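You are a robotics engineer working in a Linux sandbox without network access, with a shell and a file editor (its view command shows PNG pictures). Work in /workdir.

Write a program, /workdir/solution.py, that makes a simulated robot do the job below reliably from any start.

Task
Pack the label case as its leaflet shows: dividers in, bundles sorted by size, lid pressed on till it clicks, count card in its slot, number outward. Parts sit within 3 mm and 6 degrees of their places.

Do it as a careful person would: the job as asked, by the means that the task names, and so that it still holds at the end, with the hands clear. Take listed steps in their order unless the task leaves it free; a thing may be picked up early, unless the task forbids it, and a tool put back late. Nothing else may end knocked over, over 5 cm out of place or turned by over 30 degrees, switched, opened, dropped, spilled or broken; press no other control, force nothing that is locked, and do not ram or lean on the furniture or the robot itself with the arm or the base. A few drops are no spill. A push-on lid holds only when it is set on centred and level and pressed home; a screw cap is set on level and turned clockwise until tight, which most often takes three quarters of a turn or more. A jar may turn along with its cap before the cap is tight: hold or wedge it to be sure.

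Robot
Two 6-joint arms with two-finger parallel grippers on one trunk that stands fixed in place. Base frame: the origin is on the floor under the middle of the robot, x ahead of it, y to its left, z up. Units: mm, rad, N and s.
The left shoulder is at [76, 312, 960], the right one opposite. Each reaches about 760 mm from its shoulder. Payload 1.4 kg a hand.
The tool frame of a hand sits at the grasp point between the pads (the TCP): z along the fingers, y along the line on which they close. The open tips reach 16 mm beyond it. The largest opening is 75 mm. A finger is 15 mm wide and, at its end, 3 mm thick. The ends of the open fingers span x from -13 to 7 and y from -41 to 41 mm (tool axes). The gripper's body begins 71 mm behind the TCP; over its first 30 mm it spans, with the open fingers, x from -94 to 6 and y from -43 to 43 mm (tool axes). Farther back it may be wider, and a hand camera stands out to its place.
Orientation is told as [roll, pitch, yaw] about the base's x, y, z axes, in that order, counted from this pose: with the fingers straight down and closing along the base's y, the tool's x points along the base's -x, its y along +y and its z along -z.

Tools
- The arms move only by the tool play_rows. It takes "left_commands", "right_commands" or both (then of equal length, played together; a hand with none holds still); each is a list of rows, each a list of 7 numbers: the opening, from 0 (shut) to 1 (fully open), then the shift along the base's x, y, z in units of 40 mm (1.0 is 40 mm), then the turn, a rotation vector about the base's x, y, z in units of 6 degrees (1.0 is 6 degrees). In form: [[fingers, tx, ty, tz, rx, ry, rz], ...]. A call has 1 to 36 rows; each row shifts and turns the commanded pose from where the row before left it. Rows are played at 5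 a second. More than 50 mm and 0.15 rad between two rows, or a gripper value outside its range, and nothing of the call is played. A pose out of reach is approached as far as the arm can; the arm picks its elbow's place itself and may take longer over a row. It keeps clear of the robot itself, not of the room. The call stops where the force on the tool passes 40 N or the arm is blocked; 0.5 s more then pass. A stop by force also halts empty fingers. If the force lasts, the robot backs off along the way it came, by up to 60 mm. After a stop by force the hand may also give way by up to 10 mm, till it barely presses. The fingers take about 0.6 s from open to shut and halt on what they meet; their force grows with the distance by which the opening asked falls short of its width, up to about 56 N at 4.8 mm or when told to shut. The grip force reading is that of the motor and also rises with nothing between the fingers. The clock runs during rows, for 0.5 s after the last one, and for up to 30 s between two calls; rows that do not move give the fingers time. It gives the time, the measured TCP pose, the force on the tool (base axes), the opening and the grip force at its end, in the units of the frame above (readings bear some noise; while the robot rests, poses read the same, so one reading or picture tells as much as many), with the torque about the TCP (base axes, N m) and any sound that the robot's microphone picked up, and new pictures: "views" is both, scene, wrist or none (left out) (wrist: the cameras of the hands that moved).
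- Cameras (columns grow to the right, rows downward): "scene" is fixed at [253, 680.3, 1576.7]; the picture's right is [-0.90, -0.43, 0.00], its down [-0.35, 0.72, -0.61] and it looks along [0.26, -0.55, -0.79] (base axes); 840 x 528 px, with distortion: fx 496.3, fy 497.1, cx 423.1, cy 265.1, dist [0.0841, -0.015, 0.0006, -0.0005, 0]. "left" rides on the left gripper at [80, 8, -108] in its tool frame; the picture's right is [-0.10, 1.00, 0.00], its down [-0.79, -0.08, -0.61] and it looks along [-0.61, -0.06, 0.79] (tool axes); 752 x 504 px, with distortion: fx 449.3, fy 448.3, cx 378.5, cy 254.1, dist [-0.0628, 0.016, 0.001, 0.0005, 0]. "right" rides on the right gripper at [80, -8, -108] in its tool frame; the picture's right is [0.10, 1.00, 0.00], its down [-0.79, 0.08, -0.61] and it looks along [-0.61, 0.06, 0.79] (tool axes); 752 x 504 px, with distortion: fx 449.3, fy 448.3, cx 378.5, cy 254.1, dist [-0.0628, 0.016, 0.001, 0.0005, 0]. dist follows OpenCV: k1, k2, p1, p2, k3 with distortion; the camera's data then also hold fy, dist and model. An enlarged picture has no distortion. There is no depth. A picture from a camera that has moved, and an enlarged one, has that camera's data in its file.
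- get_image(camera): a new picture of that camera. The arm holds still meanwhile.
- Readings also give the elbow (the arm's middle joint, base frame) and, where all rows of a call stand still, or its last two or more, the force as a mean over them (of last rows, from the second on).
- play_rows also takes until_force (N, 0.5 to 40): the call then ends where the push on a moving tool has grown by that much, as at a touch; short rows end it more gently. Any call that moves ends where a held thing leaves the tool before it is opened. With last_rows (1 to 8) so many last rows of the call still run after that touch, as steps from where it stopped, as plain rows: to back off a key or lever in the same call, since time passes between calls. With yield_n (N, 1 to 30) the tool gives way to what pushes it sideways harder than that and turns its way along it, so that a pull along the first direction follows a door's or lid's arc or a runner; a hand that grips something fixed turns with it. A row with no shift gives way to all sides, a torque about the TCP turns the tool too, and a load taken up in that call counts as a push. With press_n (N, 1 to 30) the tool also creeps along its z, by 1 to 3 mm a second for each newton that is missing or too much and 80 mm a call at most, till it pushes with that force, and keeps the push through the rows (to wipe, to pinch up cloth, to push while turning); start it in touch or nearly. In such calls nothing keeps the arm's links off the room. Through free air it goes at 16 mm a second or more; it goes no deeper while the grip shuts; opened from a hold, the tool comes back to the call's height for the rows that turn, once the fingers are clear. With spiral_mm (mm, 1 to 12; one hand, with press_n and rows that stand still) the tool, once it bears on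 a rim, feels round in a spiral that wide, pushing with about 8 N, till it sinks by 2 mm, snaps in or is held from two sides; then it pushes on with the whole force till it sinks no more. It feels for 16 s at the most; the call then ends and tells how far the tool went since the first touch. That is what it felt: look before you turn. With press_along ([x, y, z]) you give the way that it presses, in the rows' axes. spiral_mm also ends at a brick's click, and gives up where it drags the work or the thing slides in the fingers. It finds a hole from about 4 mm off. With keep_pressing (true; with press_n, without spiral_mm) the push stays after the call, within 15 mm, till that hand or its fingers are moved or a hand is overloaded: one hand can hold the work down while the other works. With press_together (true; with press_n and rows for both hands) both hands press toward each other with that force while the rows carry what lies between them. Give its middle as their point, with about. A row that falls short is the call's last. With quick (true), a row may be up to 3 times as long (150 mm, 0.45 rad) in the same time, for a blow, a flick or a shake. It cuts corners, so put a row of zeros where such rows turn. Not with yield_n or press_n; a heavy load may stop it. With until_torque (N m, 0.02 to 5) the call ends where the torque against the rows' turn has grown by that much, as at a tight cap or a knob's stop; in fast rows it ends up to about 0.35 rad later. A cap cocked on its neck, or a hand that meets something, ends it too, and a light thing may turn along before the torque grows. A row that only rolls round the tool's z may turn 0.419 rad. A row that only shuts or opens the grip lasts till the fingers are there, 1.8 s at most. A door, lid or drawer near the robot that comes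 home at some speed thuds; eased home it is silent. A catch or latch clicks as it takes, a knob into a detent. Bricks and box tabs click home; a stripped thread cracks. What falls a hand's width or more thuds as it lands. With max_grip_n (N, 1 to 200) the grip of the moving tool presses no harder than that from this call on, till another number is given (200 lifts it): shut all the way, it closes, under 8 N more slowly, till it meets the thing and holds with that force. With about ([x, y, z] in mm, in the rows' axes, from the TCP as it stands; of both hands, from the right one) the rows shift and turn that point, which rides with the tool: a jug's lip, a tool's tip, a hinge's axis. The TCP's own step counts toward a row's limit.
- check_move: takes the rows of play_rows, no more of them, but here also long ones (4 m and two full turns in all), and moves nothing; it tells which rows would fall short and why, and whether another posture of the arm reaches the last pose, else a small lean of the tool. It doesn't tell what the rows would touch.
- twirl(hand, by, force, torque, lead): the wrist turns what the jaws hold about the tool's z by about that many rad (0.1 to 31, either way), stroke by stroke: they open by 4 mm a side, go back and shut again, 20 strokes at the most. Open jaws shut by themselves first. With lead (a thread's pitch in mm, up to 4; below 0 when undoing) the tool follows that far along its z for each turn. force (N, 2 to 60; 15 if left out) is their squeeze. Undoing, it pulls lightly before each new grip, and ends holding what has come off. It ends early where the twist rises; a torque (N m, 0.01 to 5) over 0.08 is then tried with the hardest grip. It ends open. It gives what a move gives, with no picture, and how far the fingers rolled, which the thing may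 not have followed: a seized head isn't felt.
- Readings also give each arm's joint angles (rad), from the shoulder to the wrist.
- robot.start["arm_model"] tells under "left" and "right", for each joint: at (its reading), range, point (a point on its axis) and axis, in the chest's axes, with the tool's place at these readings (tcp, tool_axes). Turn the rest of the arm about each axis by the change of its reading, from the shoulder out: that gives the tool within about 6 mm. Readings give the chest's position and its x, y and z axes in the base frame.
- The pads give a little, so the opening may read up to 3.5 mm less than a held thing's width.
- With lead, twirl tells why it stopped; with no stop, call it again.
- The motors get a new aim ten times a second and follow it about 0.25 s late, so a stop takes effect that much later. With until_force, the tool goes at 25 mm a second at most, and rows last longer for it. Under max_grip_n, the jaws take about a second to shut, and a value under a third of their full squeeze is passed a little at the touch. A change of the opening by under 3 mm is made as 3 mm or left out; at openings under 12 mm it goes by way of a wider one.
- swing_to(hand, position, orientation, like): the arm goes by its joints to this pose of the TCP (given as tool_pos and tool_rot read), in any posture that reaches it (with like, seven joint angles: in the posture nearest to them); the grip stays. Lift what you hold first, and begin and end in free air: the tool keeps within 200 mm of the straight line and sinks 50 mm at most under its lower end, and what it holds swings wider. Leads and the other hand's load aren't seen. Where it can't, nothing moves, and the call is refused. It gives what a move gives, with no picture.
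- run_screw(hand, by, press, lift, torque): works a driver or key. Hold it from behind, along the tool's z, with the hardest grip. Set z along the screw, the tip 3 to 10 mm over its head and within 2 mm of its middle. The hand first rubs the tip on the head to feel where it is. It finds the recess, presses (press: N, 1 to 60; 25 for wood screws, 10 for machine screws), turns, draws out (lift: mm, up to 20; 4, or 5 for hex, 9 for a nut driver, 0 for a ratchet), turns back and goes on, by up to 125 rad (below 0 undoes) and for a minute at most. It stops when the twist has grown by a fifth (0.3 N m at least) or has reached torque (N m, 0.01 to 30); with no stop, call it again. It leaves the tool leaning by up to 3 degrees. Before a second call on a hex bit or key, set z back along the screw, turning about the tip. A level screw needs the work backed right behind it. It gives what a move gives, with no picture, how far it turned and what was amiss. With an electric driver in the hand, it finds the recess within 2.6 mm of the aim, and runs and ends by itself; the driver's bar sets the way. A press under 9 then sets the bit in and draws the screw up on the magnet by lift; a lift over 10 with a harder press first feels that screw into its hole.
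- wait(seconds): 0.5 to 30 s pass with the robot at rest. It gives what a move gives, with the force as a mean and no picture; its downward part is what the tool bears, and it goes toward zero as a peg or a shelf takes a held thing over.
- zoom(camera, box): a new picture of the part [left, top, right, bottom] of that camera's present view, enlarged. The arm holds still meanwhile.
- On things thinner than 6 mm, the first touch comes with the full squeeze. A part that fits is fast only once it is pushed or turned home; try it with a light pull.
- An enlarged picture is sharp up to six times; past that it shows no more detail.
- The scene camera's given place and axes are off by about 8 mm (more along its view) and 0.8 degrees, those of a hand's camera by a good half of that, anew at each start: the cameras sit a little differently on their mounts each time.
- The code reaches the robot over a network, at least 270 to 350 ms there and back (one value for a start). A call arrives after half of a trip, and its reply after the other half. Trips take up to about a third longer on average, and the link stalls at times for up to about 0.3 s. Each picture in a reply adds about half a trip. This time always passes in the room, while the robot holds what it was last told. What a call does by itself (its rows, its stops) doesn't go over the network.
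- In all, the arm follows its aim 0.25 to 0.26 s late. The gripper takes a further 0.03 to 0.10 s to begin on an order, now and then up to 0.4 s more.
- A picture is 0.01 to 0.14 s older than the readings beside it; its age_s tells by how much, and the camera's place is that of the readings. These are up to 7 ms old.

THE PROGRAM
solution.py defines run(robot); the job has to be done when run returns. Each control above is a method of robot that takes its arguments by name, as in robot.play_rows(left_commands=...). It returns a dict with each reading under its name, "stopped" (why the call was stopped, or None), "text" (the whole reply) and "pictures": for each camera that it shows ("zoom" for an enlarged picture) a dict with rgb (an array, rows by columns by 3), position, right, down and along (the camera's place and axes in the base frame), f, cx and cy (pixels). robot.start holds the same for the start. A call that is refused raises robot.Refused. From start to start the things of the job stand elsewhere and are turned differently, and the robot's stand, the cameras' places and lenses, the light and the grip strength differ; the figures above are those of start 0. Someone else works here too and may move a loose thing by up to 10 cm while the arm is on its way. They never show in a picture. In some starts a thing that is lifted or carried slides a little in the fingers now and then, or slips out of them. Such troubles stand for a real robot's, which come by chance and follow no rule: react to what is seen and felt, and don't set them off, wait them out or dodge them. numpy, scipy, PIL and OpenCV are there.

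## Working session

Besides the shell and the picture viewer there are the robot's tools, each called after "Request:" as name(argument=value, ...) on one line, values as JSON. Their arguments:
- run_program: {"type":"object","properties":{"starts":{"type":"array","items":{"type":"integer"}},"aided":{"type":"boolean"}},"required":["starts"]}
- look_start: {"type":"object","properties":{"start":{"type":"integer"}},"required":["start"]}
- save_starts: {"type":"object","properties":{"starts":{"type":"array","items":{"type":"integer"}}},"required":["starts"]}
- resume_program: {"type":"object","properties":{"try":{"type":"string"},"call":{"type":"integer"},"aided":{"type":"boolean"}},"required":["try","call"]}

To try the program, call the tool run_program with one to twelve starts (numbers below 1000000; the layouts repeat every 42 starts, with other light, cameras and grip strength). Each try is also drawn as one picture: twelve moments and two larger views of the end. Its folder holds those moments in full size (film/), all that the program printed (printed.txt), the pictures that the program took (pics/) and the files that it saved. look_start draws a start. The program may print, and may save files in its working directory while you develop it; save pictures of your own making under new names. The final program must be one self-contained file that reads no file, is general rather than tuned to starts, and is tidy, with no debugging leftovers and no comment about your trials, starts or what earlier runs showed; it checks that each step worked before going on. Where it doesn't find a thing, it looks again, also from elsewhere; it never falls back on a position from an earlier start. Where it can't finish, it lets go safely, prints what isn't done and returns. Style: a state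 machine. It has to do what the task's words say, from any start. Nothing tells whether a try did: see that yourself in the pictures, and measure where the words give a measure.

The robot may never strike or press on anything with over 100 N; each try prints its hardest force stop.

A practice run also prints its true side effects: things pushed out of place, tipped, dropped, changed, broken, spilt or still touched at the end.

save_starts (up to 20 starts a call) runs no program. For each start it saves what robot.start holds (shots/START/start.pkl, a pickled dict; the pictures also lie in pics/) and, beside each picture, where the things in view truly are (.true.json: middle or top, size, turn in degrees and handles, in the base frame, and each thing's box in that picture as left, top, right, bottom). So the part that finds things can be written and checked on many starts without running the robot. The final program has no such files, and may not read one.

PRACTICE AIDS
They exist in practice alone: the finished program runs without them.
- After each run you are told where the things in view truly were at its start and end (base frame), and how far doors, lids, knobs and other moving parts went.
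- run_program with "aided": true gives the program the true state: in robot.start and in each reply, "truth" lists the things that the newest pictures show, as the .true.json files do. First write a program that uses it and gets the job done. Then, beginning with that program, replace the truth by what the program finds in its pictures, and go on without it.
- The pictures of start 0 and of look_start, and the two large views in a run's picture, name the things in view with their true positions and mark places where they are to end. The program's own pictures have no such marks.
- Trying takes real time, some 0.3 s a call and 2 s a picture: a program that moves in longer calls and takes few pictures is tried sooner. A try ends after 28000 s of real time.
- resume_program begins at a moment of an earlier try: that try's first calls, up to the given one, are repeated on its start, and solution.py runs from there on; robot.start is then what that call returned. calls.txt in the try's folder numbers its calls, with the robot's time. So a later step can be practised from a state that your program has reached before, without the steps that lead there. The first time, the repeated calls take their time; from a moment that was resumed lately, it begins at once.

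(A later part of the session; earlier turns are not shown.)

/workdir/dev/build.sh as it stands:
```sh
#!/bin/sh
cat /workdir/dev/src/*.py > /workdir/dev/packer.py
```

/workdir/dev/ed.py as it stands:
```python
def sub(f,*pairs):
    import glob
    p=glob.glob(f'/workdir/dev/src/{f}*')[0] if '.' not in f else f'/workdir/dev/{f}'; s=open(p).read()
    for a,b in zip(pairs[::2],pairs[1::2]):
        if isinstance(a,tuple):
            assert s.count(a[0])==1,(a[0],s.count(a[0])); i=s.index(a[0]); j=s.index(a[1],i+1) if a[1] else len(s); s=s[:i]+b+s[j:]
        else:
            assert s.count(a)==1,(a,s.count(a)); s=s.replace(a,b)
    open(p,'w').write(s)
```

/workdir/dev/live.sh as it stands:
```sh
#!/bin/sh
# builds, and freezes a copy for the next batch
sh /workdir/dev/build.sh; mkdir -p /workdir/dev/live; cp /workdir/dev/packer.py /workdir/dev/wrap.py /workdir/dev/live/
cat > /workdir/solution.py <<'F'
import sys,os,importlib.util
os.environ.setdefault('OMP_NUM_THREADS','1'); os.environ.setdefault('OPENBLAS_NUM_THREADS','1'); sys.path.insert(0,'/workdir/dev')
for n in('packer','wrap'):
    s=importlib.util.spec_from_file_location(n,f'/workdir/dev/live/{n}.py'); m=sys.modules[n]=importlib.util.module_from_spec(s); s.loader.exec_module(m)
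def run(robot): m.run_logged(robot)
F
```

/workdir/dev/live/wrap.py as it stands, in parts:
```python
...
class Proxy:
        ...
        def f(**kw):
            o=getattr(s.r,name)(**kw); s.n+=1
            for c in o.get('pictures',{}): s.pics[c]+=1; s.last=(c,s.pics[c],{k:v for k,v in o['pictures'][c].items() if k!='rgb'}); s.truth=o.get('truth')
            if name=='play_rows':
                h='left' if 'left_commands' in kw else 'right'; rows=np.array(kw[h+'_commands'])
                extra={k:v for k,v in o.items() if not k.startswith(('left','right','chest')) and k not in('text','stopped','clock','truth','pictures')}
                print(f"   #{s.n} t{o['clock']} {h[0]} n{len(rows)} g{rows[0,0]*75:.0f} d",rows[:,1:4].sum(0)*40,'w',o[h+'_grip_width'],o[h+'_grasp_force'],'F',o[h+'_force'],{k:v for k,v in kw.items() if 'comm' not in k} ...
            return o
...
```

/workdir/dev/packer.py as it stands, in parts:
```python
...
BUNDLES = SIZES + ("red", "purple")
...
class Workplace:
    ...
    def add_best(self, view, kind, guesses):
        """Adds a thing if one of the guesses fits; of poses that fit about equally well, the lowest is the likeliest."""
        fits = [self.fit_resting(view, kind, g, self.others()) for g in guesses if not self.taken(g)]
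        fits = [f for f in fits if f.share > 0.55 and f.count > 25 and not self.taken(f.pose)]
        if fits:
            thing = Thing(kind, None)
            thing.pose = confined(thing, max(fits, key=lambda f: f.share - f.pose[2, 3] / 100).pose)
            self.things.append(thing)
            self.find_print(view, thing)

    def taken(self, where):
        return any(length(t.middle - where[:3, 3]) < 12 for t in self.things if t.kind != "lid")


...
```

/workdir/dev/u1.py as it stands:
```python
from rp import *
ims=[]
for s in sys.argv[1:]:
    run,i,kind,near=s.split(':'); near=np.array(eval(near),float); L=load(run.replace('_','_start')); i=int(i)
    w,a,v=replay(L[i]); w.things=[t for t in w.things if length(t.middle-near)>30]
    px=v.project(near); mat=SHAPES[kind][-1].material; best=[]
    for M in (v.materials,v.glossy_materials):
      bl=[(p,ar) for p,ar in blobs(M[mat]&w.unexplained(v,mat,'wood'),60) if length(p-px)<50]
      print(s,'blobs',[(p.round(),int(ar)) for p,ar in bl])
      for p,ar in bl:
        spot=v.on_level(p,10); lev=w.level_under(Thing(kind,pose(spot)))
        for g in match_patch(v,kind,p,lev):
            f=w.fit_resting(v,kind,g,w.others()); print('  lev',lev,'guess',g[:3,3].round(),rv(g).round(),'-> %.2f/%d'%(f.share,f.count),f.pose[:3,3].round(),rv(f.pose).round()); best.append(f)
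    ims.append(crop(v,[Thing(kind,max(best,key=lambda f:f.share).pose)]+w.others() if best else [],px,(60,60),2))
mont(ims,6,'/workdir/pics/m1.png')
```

```bash
cat /tmp/bash_jobs.1000/b38917789e45/stdout /tmp/bash_jobs.1000/b38917789e45/stderr; cd /workdir/dev; cat sl2.py; python sl2.py 2>&1 | tail -30; cat ../runs/022_start4/solution.py; ls -d ../runs/022*
```

```text
023_start113 L2 FALSE xxxl [ -17 -367 6.] 200
023_start138 L6 FALSE red [-222 -27 18.] 11
024_start87 L5 FALSE xl [-215 123 22.] 22
024_start97 L1 FALSE xxxl [ 103 -364 6.] 250; L7 FALSE xxxl [-313 151 6.] 65
025_start127 L3 miss xl [-175 -319 12.] d399; L3 FALSE xl [-169 -328 2.] 15; L3 FALSE purple [-193 -378 2.] 999
025_start144 L1 miss xxxl [-130 -243 12.] d281; L7 miss xl [-280 124 4.] d286
027_start240 L5 FALSE xl [-212 122 22.] 21
Counter({'hit': 438, 'false': 8, 'miss': 3}) 604.5175278186798
024_start109 L7 FALSE xxl [-261 -173 20.] 15
024_start90 L2 FALSE xxxl [ -16 -367 2.] 146
025_start104 L5 FALSE xl [-209 115 18.] 9
025_start99 L5 FALSE xxl [-191 245 20.] 9
Counter({'hit': 387, 'false': 4}) 601.9485545158386
import re,glob,numpy as np,sys
np.set_printoptions(precision=1,suppress=True)
for f in sorted(sum([glob.glob(f'/workdir/runs/{p}_start*/out.txt') for p in sys.argv[1:]],[])):
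    prev=None;n=0
    for l in open(f):
        if l.startswith('PLAN'): kind=l.split()[3]; prev=np.zeros(4); skew=re.search(r'skew (\d+)',l); skew=skew and skew[1]
        if 'held thing left' in l: print(f[14:-8],kind,'SLIPPED')
        m=re.search(r'^  (L\d+) .* (h\S+ h\S+) off .* slide \[(.*?)\] (\S+) ERR \[(.*?)\]',l)
        if m:
            s=np.r_[np.fromstring(m[3],sep=' '),float(m[4])]; d=s-prev; e=np.fromstring(m[5],sep=' ')
            if (np.linalg.norm(d[:3])>3 or abs(d[3])>3) and not(kind=='divider' and not prev.any() and abs(d[3])<1) and n<3: print(f[14:-8],m[1],kind,'skew',skew,m[2],d,'ERR',e); n+=1
            prev=s
import sys,os,importlib.util
os.environ.setdefault('OMP_NUM_THREADS','1'); os.environ.setdefault('OPENBLAS_NUM_THREADS','1'); sys.path.insert(0,'/workdir/dev')
for n in('packer','wrap'):
    s=importlib.util.spec_from_file_location(n,f'/workdir/dev/live/{n}.py'); m=sys.modules[n]=importlib.util.module_from_spec(s); s.loader.exec_module(m)
def run(robot): m.run_logged(robot)
from packer import *
def main(P):
    rng=np.random.default_rng(int(abs(P.robot.start['left_tool_pos'][0])*10))
    P.locate(); arm=P.arms[0]
    for spot in ((-15,190),(-110,290),(-130,30)): P.take_stock(spot,[arm])
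    for k in (0,1,12):
        P.step=STEPS[k]; P.index=k
        plans=[Planner(P.place,[arm],[t]).transfer(t,P.step,0) for t in P.loose(P.step.kind) if t.middle[1]>240]
        P.plan=min(plans,key=lambda p:p.cost)
        if not np.isfinite(P.plan.cost): continue
        P.approach(); P.grasp()
        path=P.planner().path(arm,P.aim(32*Z)); n=rng.integers(2,len(path)-1)
        play=arm.play
        def dropping(steps,**o):
            rows=np.c_[np.zeros(len(steps)),steps/np.repeat([40,np.radians(6)],3)]; rows[-2:,0]=.15
            arm.note(P.robot.play_rows(left_commands=rows.tolist())); arm.command=arm.reading
        arm.play=dropping; arm.move(*path[:n+1],pace=32); arm.play=play
        t=P.place.held; P.place.held=None; P.place.things.remove(t); spot=arm.tool[:3,3]*(1,1,0); print('DROP',t.kind,arm.tool[:3,3])
        for sight in (OVERVIEW,OVERVIEW+.4*Y): 
            if P.face(spot,[arm],sight): P.observe()
def run(robot): m.run_logged(robot,main); print(os.getcwd())
../runs/022_start10
../runs/022_start13
../runs/022_start16
../runs/022_start22
../runs/022_start23
../runs/022_start26
../runs/022_start4
../runs/022_start7
```

```bash
cd /workdir/dev; python u1.py 023_113:2:xxxl:-17,-367,6 024_97:1:xxxl:103,-364,6 024_97:7:xxxl:-313,151,6 024_90:2:xxxl:-16,-367,2 025_127:3:xl:-175,-319,12 027_240:3:xxxl:-269,49,9 027_240:7:xxxl:-269,49,9 027_240:11:xxxl:-269,49,9
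```

```text
023_113:2:xxxl:-17,-367,6 blobs [(array([246., 387.]), 104)]
  lev -10.0 guess [ -28. -367.    6.] [ 23.   0. 180.] -> 0.45/29 [ -28. -368.    7.] [ 24.   0. 179.]
  lev -10.0 guess [ -18. -368.    6.] [ 23.   0. 170.] -> 0.57/30 [ -17. -367.    6.] [ 14.  -3. 177.]
  lev -10.0 guess [  -5. -373.    6.] [ 23.   0. 160.] -> 0.53/19 [  -5. -374.    7.] [ 18.  -2. 160.]
023_113:2:xxxl:-17,-367,6 blobs [(array([248., 381.]), 234)]
  lev -10.0 guess [ -28. -367.    6.] [ 23.   0. 180.] -> 0.39/28 [ -28. -368.    6.] [ 24.   1. 179.]
  lev -10.0 guess [ -20. -369.    6.] [ 23.   0. 170.] -> 0.48/29 [ -21. -367.    6.] [ 17.  -1. 177.]
  lev -10.0 guess [  -3. -373.    6.] [ 23.   0. 160.] -> 0.47/19 [  -2. -374.    7.] [ 18.  -2. 158.]
024_97:1:xxxl:103,-364,6 blobs [(array([267., 345.]), 158)]
  lev -10.0 guess [ 104. -364.    6.] [ 23.   0. 180.] -> 0.59/34 [ 103. -364.    6.] [  18.    4. -177.]
  lev -10.0 guess [  88. -359.    9.] [   0.   20. -170.] -> 0.44/43 [  93. -359.   10.] [  -1.   21. -172.]
  lev -10.0 guess [ 117. -366.    6.] [ 23.   0. 170.] -> 0.50/40 [ 119. -368.    7.] [ 18.  -5. 167.]
024_97:1:xxxl:103,-364,6 blobs [(array([268., 345.]), 345)]
  lev -10.0 guess [ 105. -364.    6.] [ 23.   0. 180.] -> 0.53/34 [ 104. -364.    6.] [  19.    3. -177.]
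  lev -10.0 guess [  87. -359.    9.] [   0.   20. -170.] -> 0.39/41 [  86. -360.    9.] [   0.   21. -173.]
  lev -10.0 guess [ 116. -367.    6.] [ 23.   0. 170.] -> 0.48/42 [ 117. -364.    7.] [ 17.  -4. 179.]
024_97:7:xxxl:-313,151,6 blobs []
024_97:7:xxxl:-313,151,6 blobs [(array([545.,  13.]), 350)]
  lev -10.0 guess [-314.  149.    6.] [ 23.   0. -90.] -> 0.52/31 [-313.  157.    6.] [ 18.  -1. -89.]
  lev -10.0 guess [-313.  149.    6.] [  23.    0. -100.] -> 0.59/37 [-313.  151.    6.] [ 17.  -2. -90.]
  lev -10.0 guess [-315.  148.    9.] [  0.  20. -90.] -> 0.45/29 [-313.  147.    9.] [ -1.  18. -88.]
024_90:2:xxxl:-16,-367,2 blobs [(array([252., 378.]), 220)]
  lev -10.0 guess [ -18. -367.    6.] [ 23.   0. 180.] -> 0.43/37 [ -20. -367.    6.] [ 18.   3. 179.]
  lev -10.0 guess [ -16. -364.    2.] [0. 0. 0.] -> 0.57/54 [ -16. -367.    2.] [-13.   3.  -2.]
  lev -10.0 guess [ -17. -362.    9.] [ 0. 20.  0.] -> 0.60/60 [ -17. -366.    9.] [-15.  18.  -5.]
024_90:2:xxxl:-16,-367,2 blobs [(array([254., 373.]), 368)]
  lev -10.0 guess [ -19. -367.    6.] [ 23.   0. 180.] -> 0.42/38 [ -20. -366.    6.] [ 14.   2. 179.]
  lev -10.0 guess [ -14. -364.    2.] [0. 0. 0.] -> 0.61/54 [ -13. -367.    2.] [-14.   2.  -1.]
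  lev -10.0 guess [   1. -370.    6.] [ 23.   0. 170.] -> 0.65/31 [   1. -367.    6.] [ 17.  -3. 178.]
025_127:3:xl:-175,-319,12 blobs [(array([ 78., 269.]), 1836)]
  lev -10.0 guess [-168. -328.    2.] [  0.   0. 140.] -> 0.84/82 [-169. -328.    2.] [  0.   0. 136.]
  lev -10.0 guess [-172. -322.    9.] [  0.  20. 140.] -> 0.89/92 [-173. -321.   10.] [  0.   0. 135.]
  lev -10.0 guess [-170. -329.    2.] [  0.   0. 130.] -> 0.85/81 [-169. -328.    2.] [  0.   0. 136.]
025_127:3:xl:-175,-319,12 blobs [(array([ 78., 269.]), 1836)]
  lev -10.0 guess [-168. -328.    2.] [  0.   0. 140.] -> 0.84/82 [-169. -328.    2.] [  0.   0. 136.]
  lev -10.0 guess [-172. -322.    9.] [  0.  20. 140.] -> 0.89/92 [-173. -321.   10.] [  0.   0. 135.]
  lev -10.0 guess [-170. -329.    2.] [  0.   0. 130.] -> 0.85/81 [-169. -328.    2.] [  0.   0. 136.]
027_240:3:xxxl:-269,49,9 blobs []
027_240:3:xxxl:-269,49,9 blobs [(array([610., 103.]), 2613)]
  lev -10.0 guess [-269.   51.    9.] [   0.   20. -150.] -> 0.72/111 [-269.   48.   11.] [   8.   20. -151.]
  lev -10.0 guess [-269.   54.    2.] [ 0.  0. 40.] -> 0.49/123 [-267.   55.    2.] [-0. -0. 35.]
  lev -10.0 guess [-268.   52.    9.] [ 0. 20. 40.] -> 0.40/126 [-268.   54.    6.] [ 0. 15. 39.]
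027_240:7:xxxl:-269,49,9 blobs []
027_240:7:xxxl:-269,49,9 blobs [(array([337.,  96.]), 2900)]
  lev -10.0 guess [-268.   52.    9.] [   0.   20. -150.] -> 0.91/128 [-268.   50.    9.] [   9.   15. -149.]
  lev -10.0 guess [-265.   47.    6.] [  23.    0. -150.] -> 0.78/82 [-267.   48.    8.] [  19.   15. -149.]
  lev -10.0 guess [-265.   50.    2.] [ 0.  0. 30.] -> 0.87/119 [-268.   50.    8.] [ -9. -15.  31.]
027_240:11:xxxl:-269,49,9 blobs []
027_240:11:xxxl:-269,49,9 blobs [(array([318., 104.]), 2783)]
  lev -10.0 guess [-268.   51.    9.] [   0.   20. -150.] -> 0.79/122 [-268.   49.    8.] [   9.   16. -149.]
  lev -10.0 guess [-268.   46.    6.] [  23.    0. -150.] -> 0.60/88 [-267.   45.    6.] [  22.   -4. -157.]
  lev -10.0 guess [-268.   48.    2.] [ 0.  0. 20.] -> 0.63/119 [-269.   48.    7.] [-8.  2. 25.]
```

View /workdir/pics/m1.png

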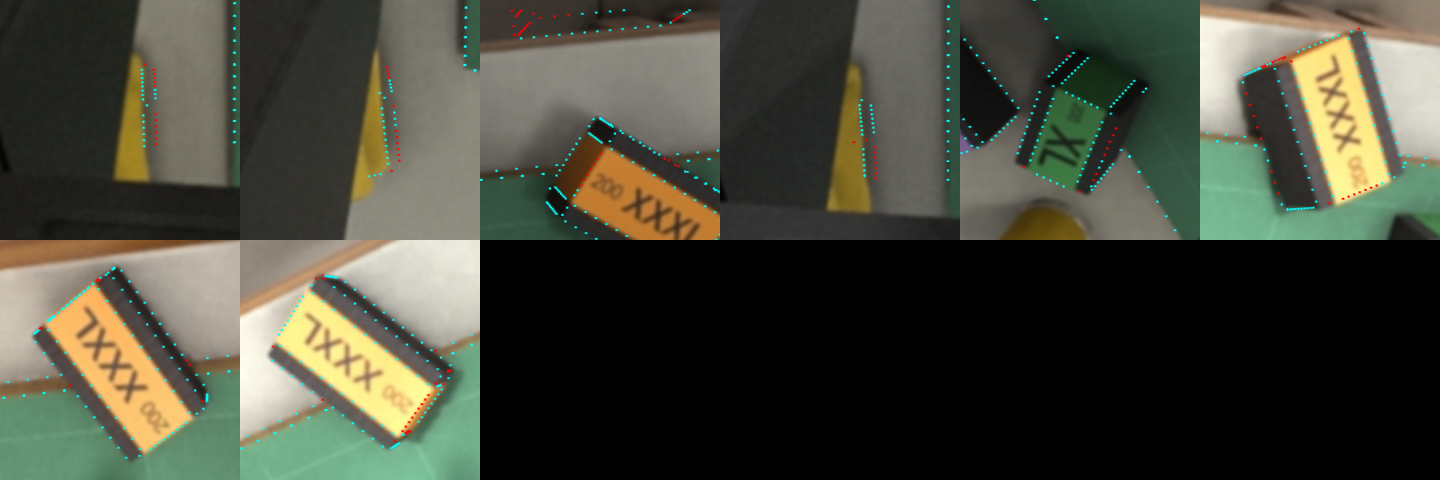

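```bash
cd /workdir/dev; python - <<'E'
from ed import sub
sub('50','''        fits = [f for f in fits if f.share > 0.55 and f.count > 25 and not self.taken(f.pose)]
''','''        fits = [f for f in fits if f.count > 25 and f.share > 0.55 + 9 / f.count * (kind in BUNDLES) and not self.taken(f.pose)]
''')
E
sh live.sh
```

```text
(no output)
```

Request:
run_program(starts=[246,247,248,249,250,251,282,257,264,252,254,255], aided=true)

```text
start 246: the program ran to its end; ended at 802 s after 471 calls; force stops 0; side effects: none; picture: runs/028_start246/film.png
truly, at the start (base frame, mm): divider middle [600.0, 145.0, 753.0], turned 0.0 degrees; divider middle [545.0, 145.0, 753.0], turned 0.0 degrees; xxl label bundle middle [313.0, 173.0, 750.0], turned -143.0 degrees; xxxl label bundle middle [338.0, 74.0, 752.0], turned 97.0 degrees; xl label bundle middle [358.0, 5.0, 752.0], turned -85.0 degrees; xxxl label bundle middle [355.0, -50.0, 752.0], turned -98.0 degrees; xxxl label bundle middle [374.0, -194.0, 752.0], turned -148.0 degrees; xxl label bundle middle [358.0, -275.0, 752.0], turned -99.0 degrees; xl label bundle middle [426.0, -333.0, 752.0], turned 25.0 degrees; xxxl label bundle middle [478.0, -339.0, 752.0], turned 4.0 degrees; xxl label bundle middle [525.0, -312.0, 752.0], turned 7.0 degrees; count card middle [490.0, 145.0, 760.0], turned -90.0 degrees; case lid middle [450.0, -100.0, 764.0], turned -90.0 degrees; l label bundle middle [358.0, -135.0, 752.0], turned -94.0 degrees; green work board middle [485.0, -100.0, 740.0], turned -90.0 degrees; square mast middle [597.0, 560.0, 840.0], turned -90.0 degrees
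truly, at the end (base frame, mm): divider middle [580.0, -22.0, 757.0], turned 90.0 degrees; divider middle [580.0, -120.0, 757.0], turned 91.0 degrees; xxl label bundle middle [581.0, -43.0, 756.0], turned 90.0 degrees; xxxl label bundle middle [581.0, -195.0, 756.0], turned 91.0 degrees; xl label bundle middle [579.0, -3.0, 756.0], turned -90.0 degrees; xxxl label bundle middle [580.0, -167.0, 756.0], turned -89.0 degrees; xxxl label bundle middle [580.0, -225.0, 756.0], turned 90.0 degrees; xxl label bundle middle [580.0, -71.0, 756.0], turned -90.0 degrees; xl label bundle middle [579.0, 27.0, 756.0], turned 91.0 degrees; xxxl label bundle middle [580.0, -139.0, 756.0], turned -89.0 degrees; xxl label bundle middle [580.0, -99.0, 756.0], turned -90.0 degrees; count card middle [532.0, -216.0, 764.0], turned -90.0 degrees; case lid middle [581.0, -99.0, 773.0], turned -90.0 degrees; spare label bundle middle [385.0, -478.0, 742.0], turned -84.0 degrees; small square tray middle [420.0, -590.0, 741.0], turned -90.0 degrees; thread reel middle [465.0, -480.0, 757.0], turned 90.0 degrees
The case is packed. [1, 1, 1, 1, 1, 1, 1, 1, 1, 1, 1, 1, 1]

start 247: the program ran to its end; ended at 759 s after 460 calls; force stops 0; side effects: none; picture: runs/028_start247/film.png
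truly, at the start (base frame, mm): divider middle [650.0, 245.0, 753.0], turned 0.0 degrees; divider middle [595.0, 245.0, 753.0], turned 0.0 degrees; xxl label bundle middle [484.0, 263.0, 752.0], turned 152.0 degrees; xxxl label bundle middle [359.0, 161.0, 749.0], turned 43.0 degrees; xl label bundle middle [386.0, 87.0, 752.0], turned -116.0 degrees; xxxl label bundle middle [402.0, 35.0, 752.0], turned -95.0 degrees; xxxl label bundle middle [377.0, -111.0, 752.0], turned -174.0 degrees; xxl label bundle middle [435.0, -194.0, 752.0], turned -63.0 degrees; xl label bundle middle [404.0, -293.0, 752.0], turned -102.0 degrees; xxxl label bundle middle [511.0, -256.0, 752.0], turned 109.0 degrees; xxl label bundle middle [634.0, -299.0, 752.0], turned 84.0 degrees; count card middle [540.0, 245.0, 760.0], turned -90.0 degrees; case lid middle [500.0, 0.0, 764.0], turned -90.0 degrees; l label bundle middle [408.0, -35.0, 752.0], turned -94.0 degrees; green work board middle [535.0, 0.0, 740.0], turned -90.0 degrees; spare label bundle middle [435.0, -378.0, 742.0], turned -84.0 degrees
truly, at the end (base frame, mm): divider middle [624.0, 75.0, 757.0], turned 90.0 degrees; divider middle [623.0, -22.0, 757.0], turned -90.0 degrees; xxl label bundle middle [624.0, 55.0, 756.0], turned 90.0 degrees; xxxl label bundle middle [623.0, -41.0, 756.0], turned -90.0 degrees; xl label bundle middle [624.0, 94.0, 756.0], turned -90.0 degrees; xxxl label bundle middle [623.0, -98.0, 756.0], turned -90.0 degrees; xxxl label bundle middle [622.0, -70.0, 756.0], turned 90.0 degrees; xxl label bundle middle [624.0, -2.0, 756.0], turned -90.0 degrees; xl label bundle middle [625.0, 123.0, 756.0], turned -90.0 degrees; xxxl label bundle middle [623.0, -126.0, 756.0], turned 90.0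 degrees; xxl label bundle middle [623.0, 27.0, 756.0], turned 90.0 degrees; count card middle [572.0, -118.0, 764.0], turned -90.0 degrees; case lid middle [624.0, -2.0, 773.0], turned -90.0 degrees; small square tray middle [470.0, -490.0, 741.0], turned -90.0 degrees; spare label bundle middle [435.0, -378.0, 742.0], turned -84.0 degrees; thread reel middle [515.0, -380.0, 757.0], turned 90.0 degrees
The case is packed. [1, 1, 1, 2, 1, 1, 1, 1, 1, 1, 1, 1, 1]

start 248: the program ran to its end; ended at 760 s after 406 calls; force stops 0; side effects: none; picture: runs/028_start248/film.png
truly, at the start (base frame, mm): divider middle [600.0, 345.0, 753.0], turned 0.0 degrees; divider middle [545.0, 345.0, 753.0], turned 0.0 degrees; xxl label bundle middle [432.0, 347.0, 752.0], turned 15.0 degrees; xxxl label bundle middle [306.0, 274.0, 748.0], turned 87.0 degrees; xl label bundle middle [309.0, 220.0, 749.0], turned -29.0 degrees; xxxl label bundle middle [356.0, 152.0, 752.0], turned -14.0 degrees; xxxl label bundle middle [380.0, -11.0, 752.0], turned -108.0 degrees; xxl label bundle middle [417.0, -81.0, 752.0], turned 81.0 degrees; xl label bundle middle [315.0, -212.0, 751.0], turned -75.0 degrees; xxxl label bundle middle [455.0, -135.0, 752.0], turned -85.0 degrees; xxl label bundle middle [552.0, -111.0, 752.0], turned -6.0 degrees; count card middle [490.0, 345.0, 760.0], turned -90.0 degrees; case lid middle [450.0, 100.0, 764.0], turned -90.0 degrees; l label bundle middle [358.0, 65.0, 752.0], turned -94.0 degrees; green work board middle [485.0, 100.0, 740.0], turned -90.0 degrees; label case middle [563.0, 100.0, 748.0], turned -90.0 degrees
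truly, at the end (base frame, mm): divider middle [577.0, 177.0, 757.0], turned -90.0 degrees; divider middle [577.0, 80.0, 757.0], turned -90.0 degrees; xxl label bundle middle [578.0, 156.0, 756.0], turned -90.0 degrees; xxxl label bundle middle [577.0, -26.0, 756.0], turned 90.0 degrees; xl label bundle middle [578.0, 195.0, 756.0], turned 90.0 degrees; xxxl label bundle middle [578.0, 60.0, 756.0], turned 90.0 degrees; xxxl label bundle middle [578.0, 32.0, 756.0], turned -90.0 degrees; xxl label bundle middle [577.0, 128.0, 756.0], turned 90.0 degrees; xl label bundle middle [577.0, 223.0, 756.0], turned 90.0 degrees; xxxl label bundle middle [577.0, 4.0, 756.0], turned -90.0 degrees; xxl label bundle middle [577.0, 99.0, 756.0], turned -90.0 degrees; count card middle [526.0, -16.0, 764.0], turned -90.0 degrees; case lid middle [578.0, 100.0, 773.0], turned -90.0 degrees; small square tray middle [420.0, -390.0, 741.0], turned -90.0 degrees; spare label bundle middle [385.0, -278.0, 742.0], turned -84.0 degrees; thread reel middle [465.0, -280.0, 757.0], turned 90.0 degrees
The case is packed. [1, 1, 1, 1, 1, 1, 2, 2, 1, 1, 2, 1, 1]

start 249: the program ran to its end; ended at 778 s after 448 calls; force stops 0; side effects: none; picture: runs/028_start249/film.png
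truly, at the start (base frame, mm): divider middle [650.0, 295.0, 753.0], turned 0.0 degrees; divider middle [595.0, 295.0, 753.0], turned 0.0 degrees; xxl label bundle middle [455.0, 326.0, 752.0], turned -25.0 degrees; xxxl label bundle middle [443.0, 260.0, 752.0], turned -48.0 degrees; xl label bundle middle [374.0, 164.0, 752.0], turned -108.0 degrees; xxxl label bundle middle [375.0, 93.0, 752.0], turned -38.0 degrees; xxxl label bundle middle [399.0, -68.0, 752.0], turned 98.0 degrees; xxl label bundle middle [408.0, -125.0, 752.0], turned -99.0 degrees; xl label bundle middle [422.0, -266.0, 752.0], turned 39.0 degrees; xxxl label bundle middle [483.0, -176.0, 752.0], turned -81.0 degrees; xxl label bundle middle [576.0, -241.0, 752.0], turned -2.0 degrees; count card middle [540.0, 295.0, 760.0], turned -90.0 degrees; case lid middle [500.0, 50.0, 764.0], turned -90.0 degrees; l label bundle middle [408.0, 15.0, 752.0], turned -94.0 degrees; green work board middle [535.0, 50.0, 740.0], turned -90.0 degrees; spare label bundle middle [435.0, -328.0, 742.0], turned -84.0 degrees
truly, at the end (base frame, mm): divider middle [624.0, 126.0, 757.0], turned -90.0 degrees; divider middle [624.0, 29.0, 757.0], turned -90.0 degrees; xxl label bundle middle [623.0, 107.0, 756.0], turned -90.0 degrees; xxxl label bundle middle [624.0, 10.0, 756.0], turned -90.0 degrees; xl label bundle middle [624.0, 146.0, 756.0], turned -90.0 degrees; xxxl label bundle middle [622.0, -77.0, 756.0], turned -90.0 degrees; xxxl label bundle middle [623.0, -19.0, 756.0], turned 90.0 degrees; xxl label bundle middle [623.0, 79.0, 756.0], turned -90.0 degrees; xl label bundle middle [624.0, 174.0, 756.0], turned 90.0 degrees; xxxl label bundle middle [622.0, -49.0, 756.0], turned -90.0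 degrees; xxl label bundle middle [623.0, 50.0, 756.0], turned 90.0 degrees; count card middle [573.0, -67.0, 764.0], turned -90.0 degrees; case lid middle [624.0, 50.0, 773.0], turned -90.0 degrees; small square tray middle [470.0, -440.0, 741.0], turned -90.0 degrees; spare label bundle middle [435.0, -328.0, 742.0], turned -84.0 degrees; thread reel middle [515.0, -330.0, 757.0], turned 90.0 degrees
The case is packed. [1, 1, 1, 1, 1, 1, 2, 1, 1, 1, 1, 1, 1]

start 250: the program ran to its end; ended at 888 s after 512 calls; force stops 1, the hardest at 54 N; side effects: none; picture: runs/028_start250/film.png
truly, at the start (base frame, mm): divider middle [650.0, 295.0, 753.0], turned 0.0 degrees; divider middle [595.0, 295.0, 753.0], turned 0.0 degrees; xxl label bundle middle [415.0, 362.0, 752.0], turned 107.0 degrees; xxxl label bundle middle [471.0, 273.0, 752.0], turned 43.0 degrees; xl label bundle middle [383.0, 209.0, 752.0], turned 41.0 degrees; xxxl label bundle middle [375.0, 90.0, 752.0], turned -84.0 degrees; xxxl label bundle middle [362.0, -93.0, 750.0], turned -75.0 degrees; xxl label bundle middle [422.0, -130.0, 752.0], turned -179.0 degrees; xl label bundle middle [449.0, -198.0, 752.0], turned -150.0 degrees; xxxl label bundle middle [518.0, -157.0, 752.0], turned 44.0 degrees; xxl label bundle middle [601.0, -212.0, 752.0], turned -88.0 degrees; count card middle [540.0, 295.0, 760.0], turned -90.0 degrees; case lid middle [500.0, 50.0, 764.0], turned -90.0 degrees; l label bundle middle [408.0, 15.0, 752.0], turned -94.0 degrees; green work board middle [535.0, 50.0, 740.0], turned -90.0 degrees; label case middle [613.0, 50.0, 748.0], turned -90.0 degrees
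truly, at the end (base frame, mm): divider middle [625.0, 127.0, 757.0], turned -91.0 degrees; divider middle [624.0, 30.0, 757.0], turned -91.0 degrees; xxl label bundle middle [625.0, 80.0, 756.0], turned 89.0 degrees; xxxl label bundle middle [622.0, -75.0, 756.0], turned 90.0 degrees; xl label bundle middle [624.0, 146.0, 756.0], turned 89.0 degrees; xxxl label bundle middle [624.0, 10.0, 756.0], turned -90.0 degrees; xxxl label bundle middle [623.0, -46.0, 756.0], turned -90.0 degrees; xxl label bundle middle [625.0, 108.0, 756.0], turned -91.0 degrees; xl label bundle middle [625.0, 175.0, 756.0], turned -91.0 degrees; xxxl label bundle middle [623.0, -18.0, 756.0], turned 90.0 degrees; xxl label bundle middle [625.0, 50.0, 756.0], turned -89.0 degrees; count card middle [572.0, -66.0, 764.0], turned -90.0 degrees; case lid middle [624.0, 50.0, 773.0], turned -91.0 degrees; small square tray middle [470.0, -440.0, 741.0], turned -90.0 degrees; spare label bundle middle [435.0, -328.0, 742.0], turned -84.0 degrees; thread reel middle [515.0, -330.0, 757.0], turned 90.0 degrees
The case is packed. [1, 2, 1, 1, 1, 1, 2, 1, 1, 1, 3, 1, 1]

start 251: the program ran to its end; ended at 745 s after 455 calls; force stops 0; side effects: none; picture: runs/028_start251/film.png
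truly, at the start (base frame, mm): divider middle [550.0, 195.0, 753.0], turned 0.0 degrees; divider middle [495.0, 195.0, 753.0], turned 0.0 degrees; xxl label bundle middle [260.0, 229.0, 749.0], turned -78.0 degrees; xxxl label bundle middle [331.0, 118.0, 752.0], turned -97.0 degrees; xl label bundle middle [293.0, 40.0, 752.0], turned -23.0 degrees; xxxl label bundle middle [302.0, -15.0, 752.0], turned -95.0 degrees; xxxl label bundle middle [313.0, -141.0, 752.0], turned 146.0 degrees; xxl label bundle middle [296.0, -234.0, 752.0], turned 158.0 degrees; xl label bundle middle [354.0, -365.0, 752.0], turned 175.0 degrees; xxxl label bundle middle [384.0, -284.0, 752.0], turned -54.0 degrees; xxl label bundle middle [467.0, -305.0, 752.0], turned -132.0 degrees; count card middle [440.0, 195.0, 760.0], turned -90.0 degrees; case lid middle [400.0, -50.0, 764.0], turned -90.0 degrees; l label bundle middle [308.0, -85.0, 752.0], turned -94.0 degrees; green work board middle [435.0, -50.0, 740.0], turned -90.0 degrees; spare label bundle middle [335.0, -428.0, 742.0], turned -84.0 degrees
truly, at the end (base frame, mm): divider middle [527.0, 26.0, 757.0], turned 90.0 degrees; divider middle [527.0, -71.0, 757.0], turned 90.0 degrees; xxl label bundle middle [526.0, -50.0, 756.0], turned -90.0 degrees; xxxl label bundle middle [526.0, -119.0, 756.0], turned -90.0 degrees; xl label bundle middle [526.0, 46.0, 756.0], turned 89.0 degrees; xxxl label bundle middle [525.0, -177.0, 756.0], turned -90.0 degrees; xxxl label bundle middle [526.0, -91.0, 756.0], turned 90.0 degrees; xxl label bundle middle [526.0, 7.0, 756.0], turned 90.0 degrees; xxxl label bundle middle [526.0, -148.0, 756.0], turned -90.0 degrees; xxl label bundle middle [526.0, -22.0, 756.0], turned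 -90.0 degrees; count card middle [475.0, -167.0, 764.0], turned -90.0 degrees; case lid middle [526.0, -50.0, 773.0], turned -90.0 degrees; small square tray middle [370.0, -540.0, 741.0], turned -90.0 degrees; spare label bundle middle [335.0, -428.0, 742.0], turned -84.0 degrees; thread reel middle [415.0, -430.0, 757.0], turned 90.0 degrees; folded yellow t-shirt middle [575.0, -500.0, 761.0], turned -89.0 degrees
The case is packed. [1, 1, 2, 1, 1, 1, 2, 1, 1, 1, 1, 1, 1]

start 282: the program ran to its end; ended at 934 s after 585 calls; force stops 0; side effects: none; picture: runs/028_start282/film.png
truly, at the start (base frame, mm): divider middle [650.0, 145.0, 753.0], turned 0.0 degrees; divider middle [595.0, 145.0, 753.0], turned 0.0 degrees; xxl label bundle middle [473.0, 155.0, 752.0], turned -31.0 degrees; xxxl label bundle middle [377.0, 73.0, 752.0], turned 143.0 degrees; xl label bundle middle [408.0, 5.0, 752.0], turned -85.0 degrees; xxxl label bundle middle [359.0, -51.0, 749.0], turned 118.0 degrees; xxxl label bundle middle [413.0, -212.0, 752.0], turned -53.0 degrees; xxl label bundle middle [455.0, -288.0, 752.0], turned 162.0 degrees; xl label bundle middle [451.0, -397.0, 752.0], turned 178.0 degrees; xxxl label bundle middle [528.0, -305.0, 752.0], turned 92.0 degrees; xxl label bundle middle [626.0, -364.0, 752.0], turned 156.0 degrees; count card middle [540.0, 145.0, 760.0], turned -90.0 degrees; case lid middle [500.0, -100.0, 764.0], turned -90.0 degrees; spare label bundle middle [435.0, -478.0, 742.0], turned -84.0 degrees; small square tray middle [470.0, -590.0, 741.0], turned -90.0 degrees; thread reel middle [515.0, -480.0, 757.0], turned 90.0 degrees
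truly, at the end (base frame, mm): divider middle [624.0, -20.0, 757.0], turned 91.0 degrees; divider middle [624.0, -117.0, 757.0], turned 90.0 degrees; xxl label bundle middle [623.0, -40.0, 756.0], turned -90.0 degrees; xxxl label bundle middle [624.0, -136.0, 756.0], turned 90.0 degrees; xl label bundle middle [624.0, -1.0, 756.0], turned -89.0 degrees; xxxl label bundle middle [625.0, -221.0, 756.0], turned 91.0 degrees; xxxl label bundle middle [625.0, -193.0, 756.0], turned -89.0 degrees; xxl label bundle middle [624.0, -68.0, 756.0], turned 91.0 degrees; xl label bundle middle [622.0, 28.0, 756.0], turned -89.0 degrees; xxxl label bundle middle [625.0, -164.0, 756.0], turned 90.0 degrees; xxl label bundle middle [626.0, -96.0, 756.0], turned 91.0 degrees; count card middle [575.0, -214.0, 764.0], turned -90.0 degrees; case lid middle [625.0, -97.0, 773.0], turned -90.0 degrees; spare label bundle middle [435.0, -478.0, 742.0], turned -84.0 degrees; small square tray middle [470.0, -590.0, 741.0], turned -90.0 degrees; thread reel middle [515.0, -480.0, 757.0], turned 90.0 degrees
The case is packed. [2, 1, 1, 1, 1, 1, 2, 1, 1, 1, 1, 1, 3]

start 257: the program ran to its end; ended at 881 s after 535 calls; force stops 0; side effects: none; picture: runs/028_start257/film.png
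truly, at the start (base frame, mm): divider middle [700.0, 345.0, 753.0], turned 0.0 degrees; divider middle [645.0, 345.0, 753.0], turned 0.0 degrees; xxl label bundle middle [446.0, 384.0, 752.0], turned -52.0 degrees; xxxl label bundle middle [442.0, 262.0, 752.0], turned 94.0 degrees; xl label bundle middle [458.0, 205.0, 752.0], turned -85.0 degrees; xxxl label bundle middle [444.0, 142.0, 752.0], turned -177.0 degrees; xxxl label bundle middle [452.0, -5.0, 752.0], turned -83.0 degrees; xxl label bundle middle [428.0, -92.0, 752.0], turned 102.0 degrees; xl label bundle middle [480.0, -206.0, 752.0], turned -122.0 degrees; xxxl label bundle middle [510.0, -119.0, 752.0], turned 119.0 degrees; xxl label bundle middle [643.0, -141.0, 752.0], turned 92.0 degrees; count card middle [590.0, 345.0, 760.0], turned -90.0 degrees; case lid middle [550.0, 100.0, 764.0], turned -90.0 degrees; l label bundle middle [458.0, 65.0, 752.0], turned -94.0 degrees; spare label bundle middle [485.0, -278.0, 742.0], turned -84.0 degrees; thread reel middle [565.0, -280.0, 757.0], turned 90.0 degrees
truly, at the end (base frame, mm): divider middle [550.0, 239.0, 757.0], turned -90.0 degrees; divider middle [550.0, 141.0, 757.0], turned -90.0 degrees; xxl label bundle middle [551.0, 219.0, 756.0], turned -90.0 degrees; xxxl label bundle middle [550.0, 123.0, 756.0], turned 90.0 degrees; xl label bundle middle [551.0, 258.0, 756.0], turned -90.0 degrees; xxxl label bundle middle [551.0, 66.0, 756.0], turned -90.0 degrees; xxxl label bundle middle [550.0, 95.0, 756.0], turned -90.0 degrees; xxl label bundle middle [550.0, 191.0, 756.0], turned 90.0 degrees; xl label bundle middle [550.0, 286.0, 756.0], turned -90.0 degrees; xxxl label bundle middle [551.0, 37.0, 756.0], turned 90.0 degrees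; xxl label bundle middle [551.0, 161.0, 756.0], turned 90.0 degrees; count card middle [500.0, 45.0, 764.0], turned -90.0 degrees; case lid middle [551.0, 162.0, 773.0], turned -90.0 degrees; small square tray middle [520.0, -390.0, 741.0], turned -90.0 degrees; spare label bundle middle [485.0, -278.0, 742.0], turned -84.0 degrees; thread reel middle [565.0, -280.0, 757.0], turned 90.0 degrees
The case is packed. [1, 2, 1, 1, 1, 1, 2, 1, 1, 1, 1, 1, 1]

start 264: the program ran to its end; ended at 1510 s after 879 calls; force stops 0; side effects: none; picture: runs/028_start264/film.png
truly, at the start (base frame, mm): divider middle [700.0, 295.0, 753.0], turned 0.0 degrees; divider middle [645.0, 295.0, 753.0], turned 0.0 degrees; xxl label bundle middle [438.0, 330.0, 752.0], turned -44.0 degrees; xxxl label bundle middle [482.0, 222.0, 752.0], turned -77.0 degrees; xl label bundle middle [422.0, 157.0, 752.0], turned 127.0 degrees; xxxl label bundle middle [452.0, 85.0, 752.0], turned -95.0 degrees; xxxl label bundle middle [414.0, -54.0, 751.0], turned -68.0 degrees; xxl label bundle middle [395.0, -106.0, 744.0], turned -26.0 degrees; xl label bundle middle [434.0, -182.0, 752.0], turned -118.0 degrees; xxxl label bundle middle [536.0, -208.0, 752.0], turned 2.0 degrees; xxl label bundle middle [626.0, -183.0, 752.0], turned 146.0 degrees; count card middle [590.0, 295.0, 760.0], turned -90.0 degrees; case lid middle [558.0, 97.0, 764.0], turned 92.0 degrees; l label bundle middle [458.0, 15.0, 752.0], turned -94.0 degrees; spare label bundle middle [485.0, -328.0, 742.0], turned -84.0 degrees
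truly, at the end (base frame, mm): divider middle [669.0, 130.0, 757.0], turned 91.0 degrees; divider middle [670.0, 33.0, 757.0], turned 91.0 degrees; xxl label bundle middle [669.0, 111.0, 756.0], turned -89.0 degrees; xxxl label bundle middle [670.0, 14.0, 756.0], turned -89.0 degrees; xl label bundle middle [669.0, 150.0, 756.0], turned 91.0 degrees; xxxl label bundle middle [671.0, -14.0, 756.0], turned -89.0 degrees; xxxl label bundle middle [671.0, -71.0, 756.0], turned -89.0 degrees; xxl label bundle middle [669.0, 54.0, 756.0], turned -89.0 degrees; xl label bundle middle [667.0, 179.0, 756.0], turned -89.0 degrees; xxxl label bundle middle [672.0, -42.0, 756.0], turned 91.0 degrees; xxl label bundle middle [669.0, 82.0, 756.0], turned 91.0 degrees; count card middle [621.0, -63.0, 764.0], turned -89.0 degrees; case lid middle [670.0, 53.0, 773.0], turned 91.0 degrees; small square tray middle [520.0, -440.0, 741.0], turned -90.0 degrees; spare label bundle middle [485.0, -328.0, 742.0], turned -84.0 degrees; thread reel middle [565.0, -330.0, 757.0], turned 90.0 degrees
The case is packed. [12, 3, 1, 1, 1, 2, 3, 1, 1, 1, 1, 1, 2]

start 252: the program ran to its end; ended at 816 s after 494 calls; force stops 0; side effects: none; picture: runs/028_start252/film.png
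truly, at the start (base frame, mm): divider middle [650.0, 245.0, 753.0], turned 0.0 degrees; divider middle [595.0, 245.0, 753.0], turned 0.0 degrees; xxl label bundle middle [423.0, 282.0, 752.0], turned -73.0 degrees; xxxl label bundle middle [402.0, 175.0, 752.0], turned -83.0 degrees; xl label bundle middle [388.0, 116.0, 752.0], turned -27.0 degrees; xxxl label bundle middle [414.0, 19.0, 752.0], turned 24.0 degrees; xxxl label bundle middle [419.0, -89.0, 752.0], turned 157.0 degrees; xxl label bundle middle [408.0, -175.0, 752.0], turned -99.0 degrees; xl label bundle middle [374.0, -314.0, 752.0], turned 36.0 degrees; xxxl label bundle middle [531.0, -212.0, 752.0], turned -127.0 degrees; xxl label bundle middle [592.0, -223.0, 752.0], turned 14.0 degrees; count card middle [540.0, 245.0, 760.0], turned -90.0 degrees; case lid middle [500.0, 0.0, 764.0], turned -90.0 degrees; l label bundle middle [408.0, -35.0, 752.0], turned -94.0 degrees; green work board middle [535.0, 0.0, 740.0], turned -90.0 degrees; spare label bundle middle [435.0, -378.0, 742.0], turned -84.0 degrees
truly, at the end (base frame, mm): divider middle [623.0, 75.0, 757.0], turned 89.0 degrees; divider middle [623.0, -22.0, 757.0], turned 90.0 degrees; xxl label bundle middle [623.0, 55.0, 756.0], turned -90.0 degrees; xxxl label bundle middle [624.0, -41.0, 756.0], turned -91.0 degrees; xl label bundle middle [624.0, 94.0, 756.0], turned -90.0 degrees; xxxl label bundle middle [622.0, -98.0, 756.0], turned -90.0 degrees; xxxl label bundle middle [622.0, -127.0, 756.0], turned 90.0 degrees; xxl label bundle middle [622.0, 27.0, 756.0], turned -90.0 degrees; xl label bundle middle [623.0, 123.0, 756.0], turned 89.0 degrees; xxxl label bundle middle [622.0, -70.0, 756.0], turned -90.0 degrees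; xxl label bundle middle [623.0, -2.0, 756.0], turned 90.0 degrees; count card middle [572.0, -117.0, 764.0], turned -90.0 degrees; case lid middle [623.0, -2.0, 773.0], turned -91.0 degrees; small square tray middle [470.0, -490.0, 741.0], turned -90.0 degrees; spare label bundle middle [435.0, -378.0, 742.0], turned -84.0 degrees; thread reel middle [515.0, -380.0, 757.0], turned 90.0 degrees
The case is packed. [1, 1, 1, 1, 1, 1, 2, 1, 3, 1, 1, 1, 1]

start 254: the program ran to its end; ended at 1017 s after 595 calls; force stops 0; side effects: none; picture: runs/028_start254/film.png
truly, at the start (base frame, mm): divider middle [650.0, 145.0, 753.0], turned 0.0 degrees; divider middle [595.0, 145.0, 753.0], turned 0.0 degrees; xxl label bundle middle [374.0, 145.0, 752.0], turned -111.0 degrees; xxxl label bundle middle [475.0, 106.0, 752.0], turned 75.0 degrees; xl label bundle middle [376.0, 11.0, 752.0], turned 166.0 degrees; xxxl label bundle middle [423.0, -71.0, 752.0], turned -119.0 degrees; xxxl label bundle middle [371.0, -205.0, 752.0], turned 7.0 degrees; xxl label bundle middle [435.0, -262.0, 752.0], turned -168.0 degrees; xl label bundle middle [381.0, -408.0, 752.0], turned -102.0 degrees; xxxl label bundle middle [493.0, -312.0, 752.0], turned -142.0 degrees; xxl label bundle middle [560.0, -304.0, 752.0], turned 26.0 degrees; count card middle [540.0, 145.0, 760.0], turned -90.0 degrees; case lid middle [500.0, -100.0, 764.0], turned -90.0 degrees; l label bundle middle [408.0, -135.0, 752.0], turned -94.0 degrees; green work board middle [535.0, -100.0, 740.0], turned -90.0 degrees; square mast middle [647.0, 560.0, 840.0], turned -90.0 degrees
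truly, at the end (base frame, mm): divider middle [621.0, -20.0, 757.0], turned -89.0 degrees; divider middle [622.0, -116.0, 757.0], turned 91.0 degrees; xxl label bundle middle [621.0, -40.0, 756.0], turned -89.0 degrees; xxxl label bundle middle [624.0, -221.0, 756.0], turned 91.0 degrees; xl label bundle middle [621.0, -1.0, 756.0], turned -89.0 degrees; xxxl label bundle middle [623.0, -193.0, 756.0], turned -89.0 degrees; xxxl label bundle middle [622.0, -137.0, 756.0], turned -89.0 degrees; xxl label bundle middle [622.0, -96.0, 756.0], turned 91.0 degrees; xl label bundle middle [621.0, 29.0, 756.0], turned -90.0 degrees; xxxl label bundle middle [623.0, -165.0, 756.0], turned -89.0 degrees; xxl label bundle middle [622.0, -68.0, 756.0], turned 91.0 degrees; count card middle [573.0, -213.0, 764.0], turned -89.0 degrees; case lid middle [622.0, -97.0, 773.0], turned -89.0 degrees; spare label bundle middle [435.0, -478.0, 742.0], turned -84.0 degrees; small square tray middle [470.0, -590.0, 741.0], turned -90.0 degrees; thread reel middle [515.0, -480.0, 757.0], turned 90.0 degrees
The case is packed. [2, 1, 1, 1, 1, 1, 3, 1, 1, 1, 1, 1, 1]

start 255: the program ran to its end; ended at 730 s after 422 calls; force stops 0; side effects: none; picture: runs/028_start255/film.png
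truly, at the start (base frame, mm): divider middle [650.0, 295.0, 753.0], turned 0.0 degrees; divider middle [595.0, 295.0, 753.0], turned 0.0 degrees; xxl label bundle middle [440.0, 295.0, 752.0], turned -92.0 degrees; xxxl label bundle middle [402.0, 225.0, 752.0], turned -83.0 degrees; xl label bundle middle [408.0, 155.0, 752.0], turned -85.0 degrees; xxxl label bundle middle [415.0, 101.0, 752.0], turned -70.0 degrees; xxxl label bundle middle [393.0, -95.0, 752.0], turned 158.0 degrees; xxl label bundle middle [431.0, -166.0, 752.0], turned -92.0 degrees; xl label bundle middle [371.0, -239.0, 752.0], turned -19.0 degrees; xxxl label bundle middle [513.0, -202.0, 752.0], turned 83.0 degrees; xxl label bundle middle [588.0, -185.0, 752.0], turned 35.0 degrees; count card middle [540.0, 295.0, 760.0], turned -90.0 degrees; case lid middle [500.0, 50.0, 764.0], turned -90.0 degrees; l label bundle middle [408.0, 15.0, 752.0], turned -94.0 degrees; green work board middle [535.0, 50.0, 740.0], turned -90.0 degrees; spare label bundle middle [435.0, -328.0, 742.0], turned -84.0 degrees
truly, at the end (base frame, mm): divider middle [625.0, 125.0, 757.0], turned -90.0 degrees; divider middle [624.0, 29.0, 757.0], turned -90.0 degrees; xxl label bundle middle [625.0, 106.0, 756.0], turned -90.0 degrees; xxxl label bundle middle [624.0, 9.0, 756.0], turned -90.0 degrees; xl label bundle middle [625.0, 145.0, 756.0], turned -91.0 degrees; xxxl label bundle middle [623.0, -48.0, 756.0], turned -90.0 degrees; xxxl label bundle middle [624.0, -19.0, 756.0], turned 91.0 degrees; xxl label bundle middle [624.0, 78.0, 756.0], turned -90.0 degrees; xl label bundle middle [625.0, 174.0, 756.0], turned 89.0 degrees; xxxl label bundle middle [624.0, -76.0, 756.0], turned 90.0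 degrees; xxl label bundle middle [625.0, 50.0, 756.0], turned 90.0 degrees; count card middle [575.0, -68.0, 764.0], turned -90.0 degrees; case lid middle [625.0, 49.0, 773.0], turned -90.0 degrees; small square tray middle [470.0, -440.0, 741.0], turned -90.0 degrees; spare label bundle middle [435.0, -328.0, 742.0], turned -84.0 degrees; thread reel middle [515.0, -330.0, 757.0], turned 90.0 degrees
The case is packed. [1, 1, 1, 1, 1, 1, 3, 1, 1, 1, 1, 1, 1]
```

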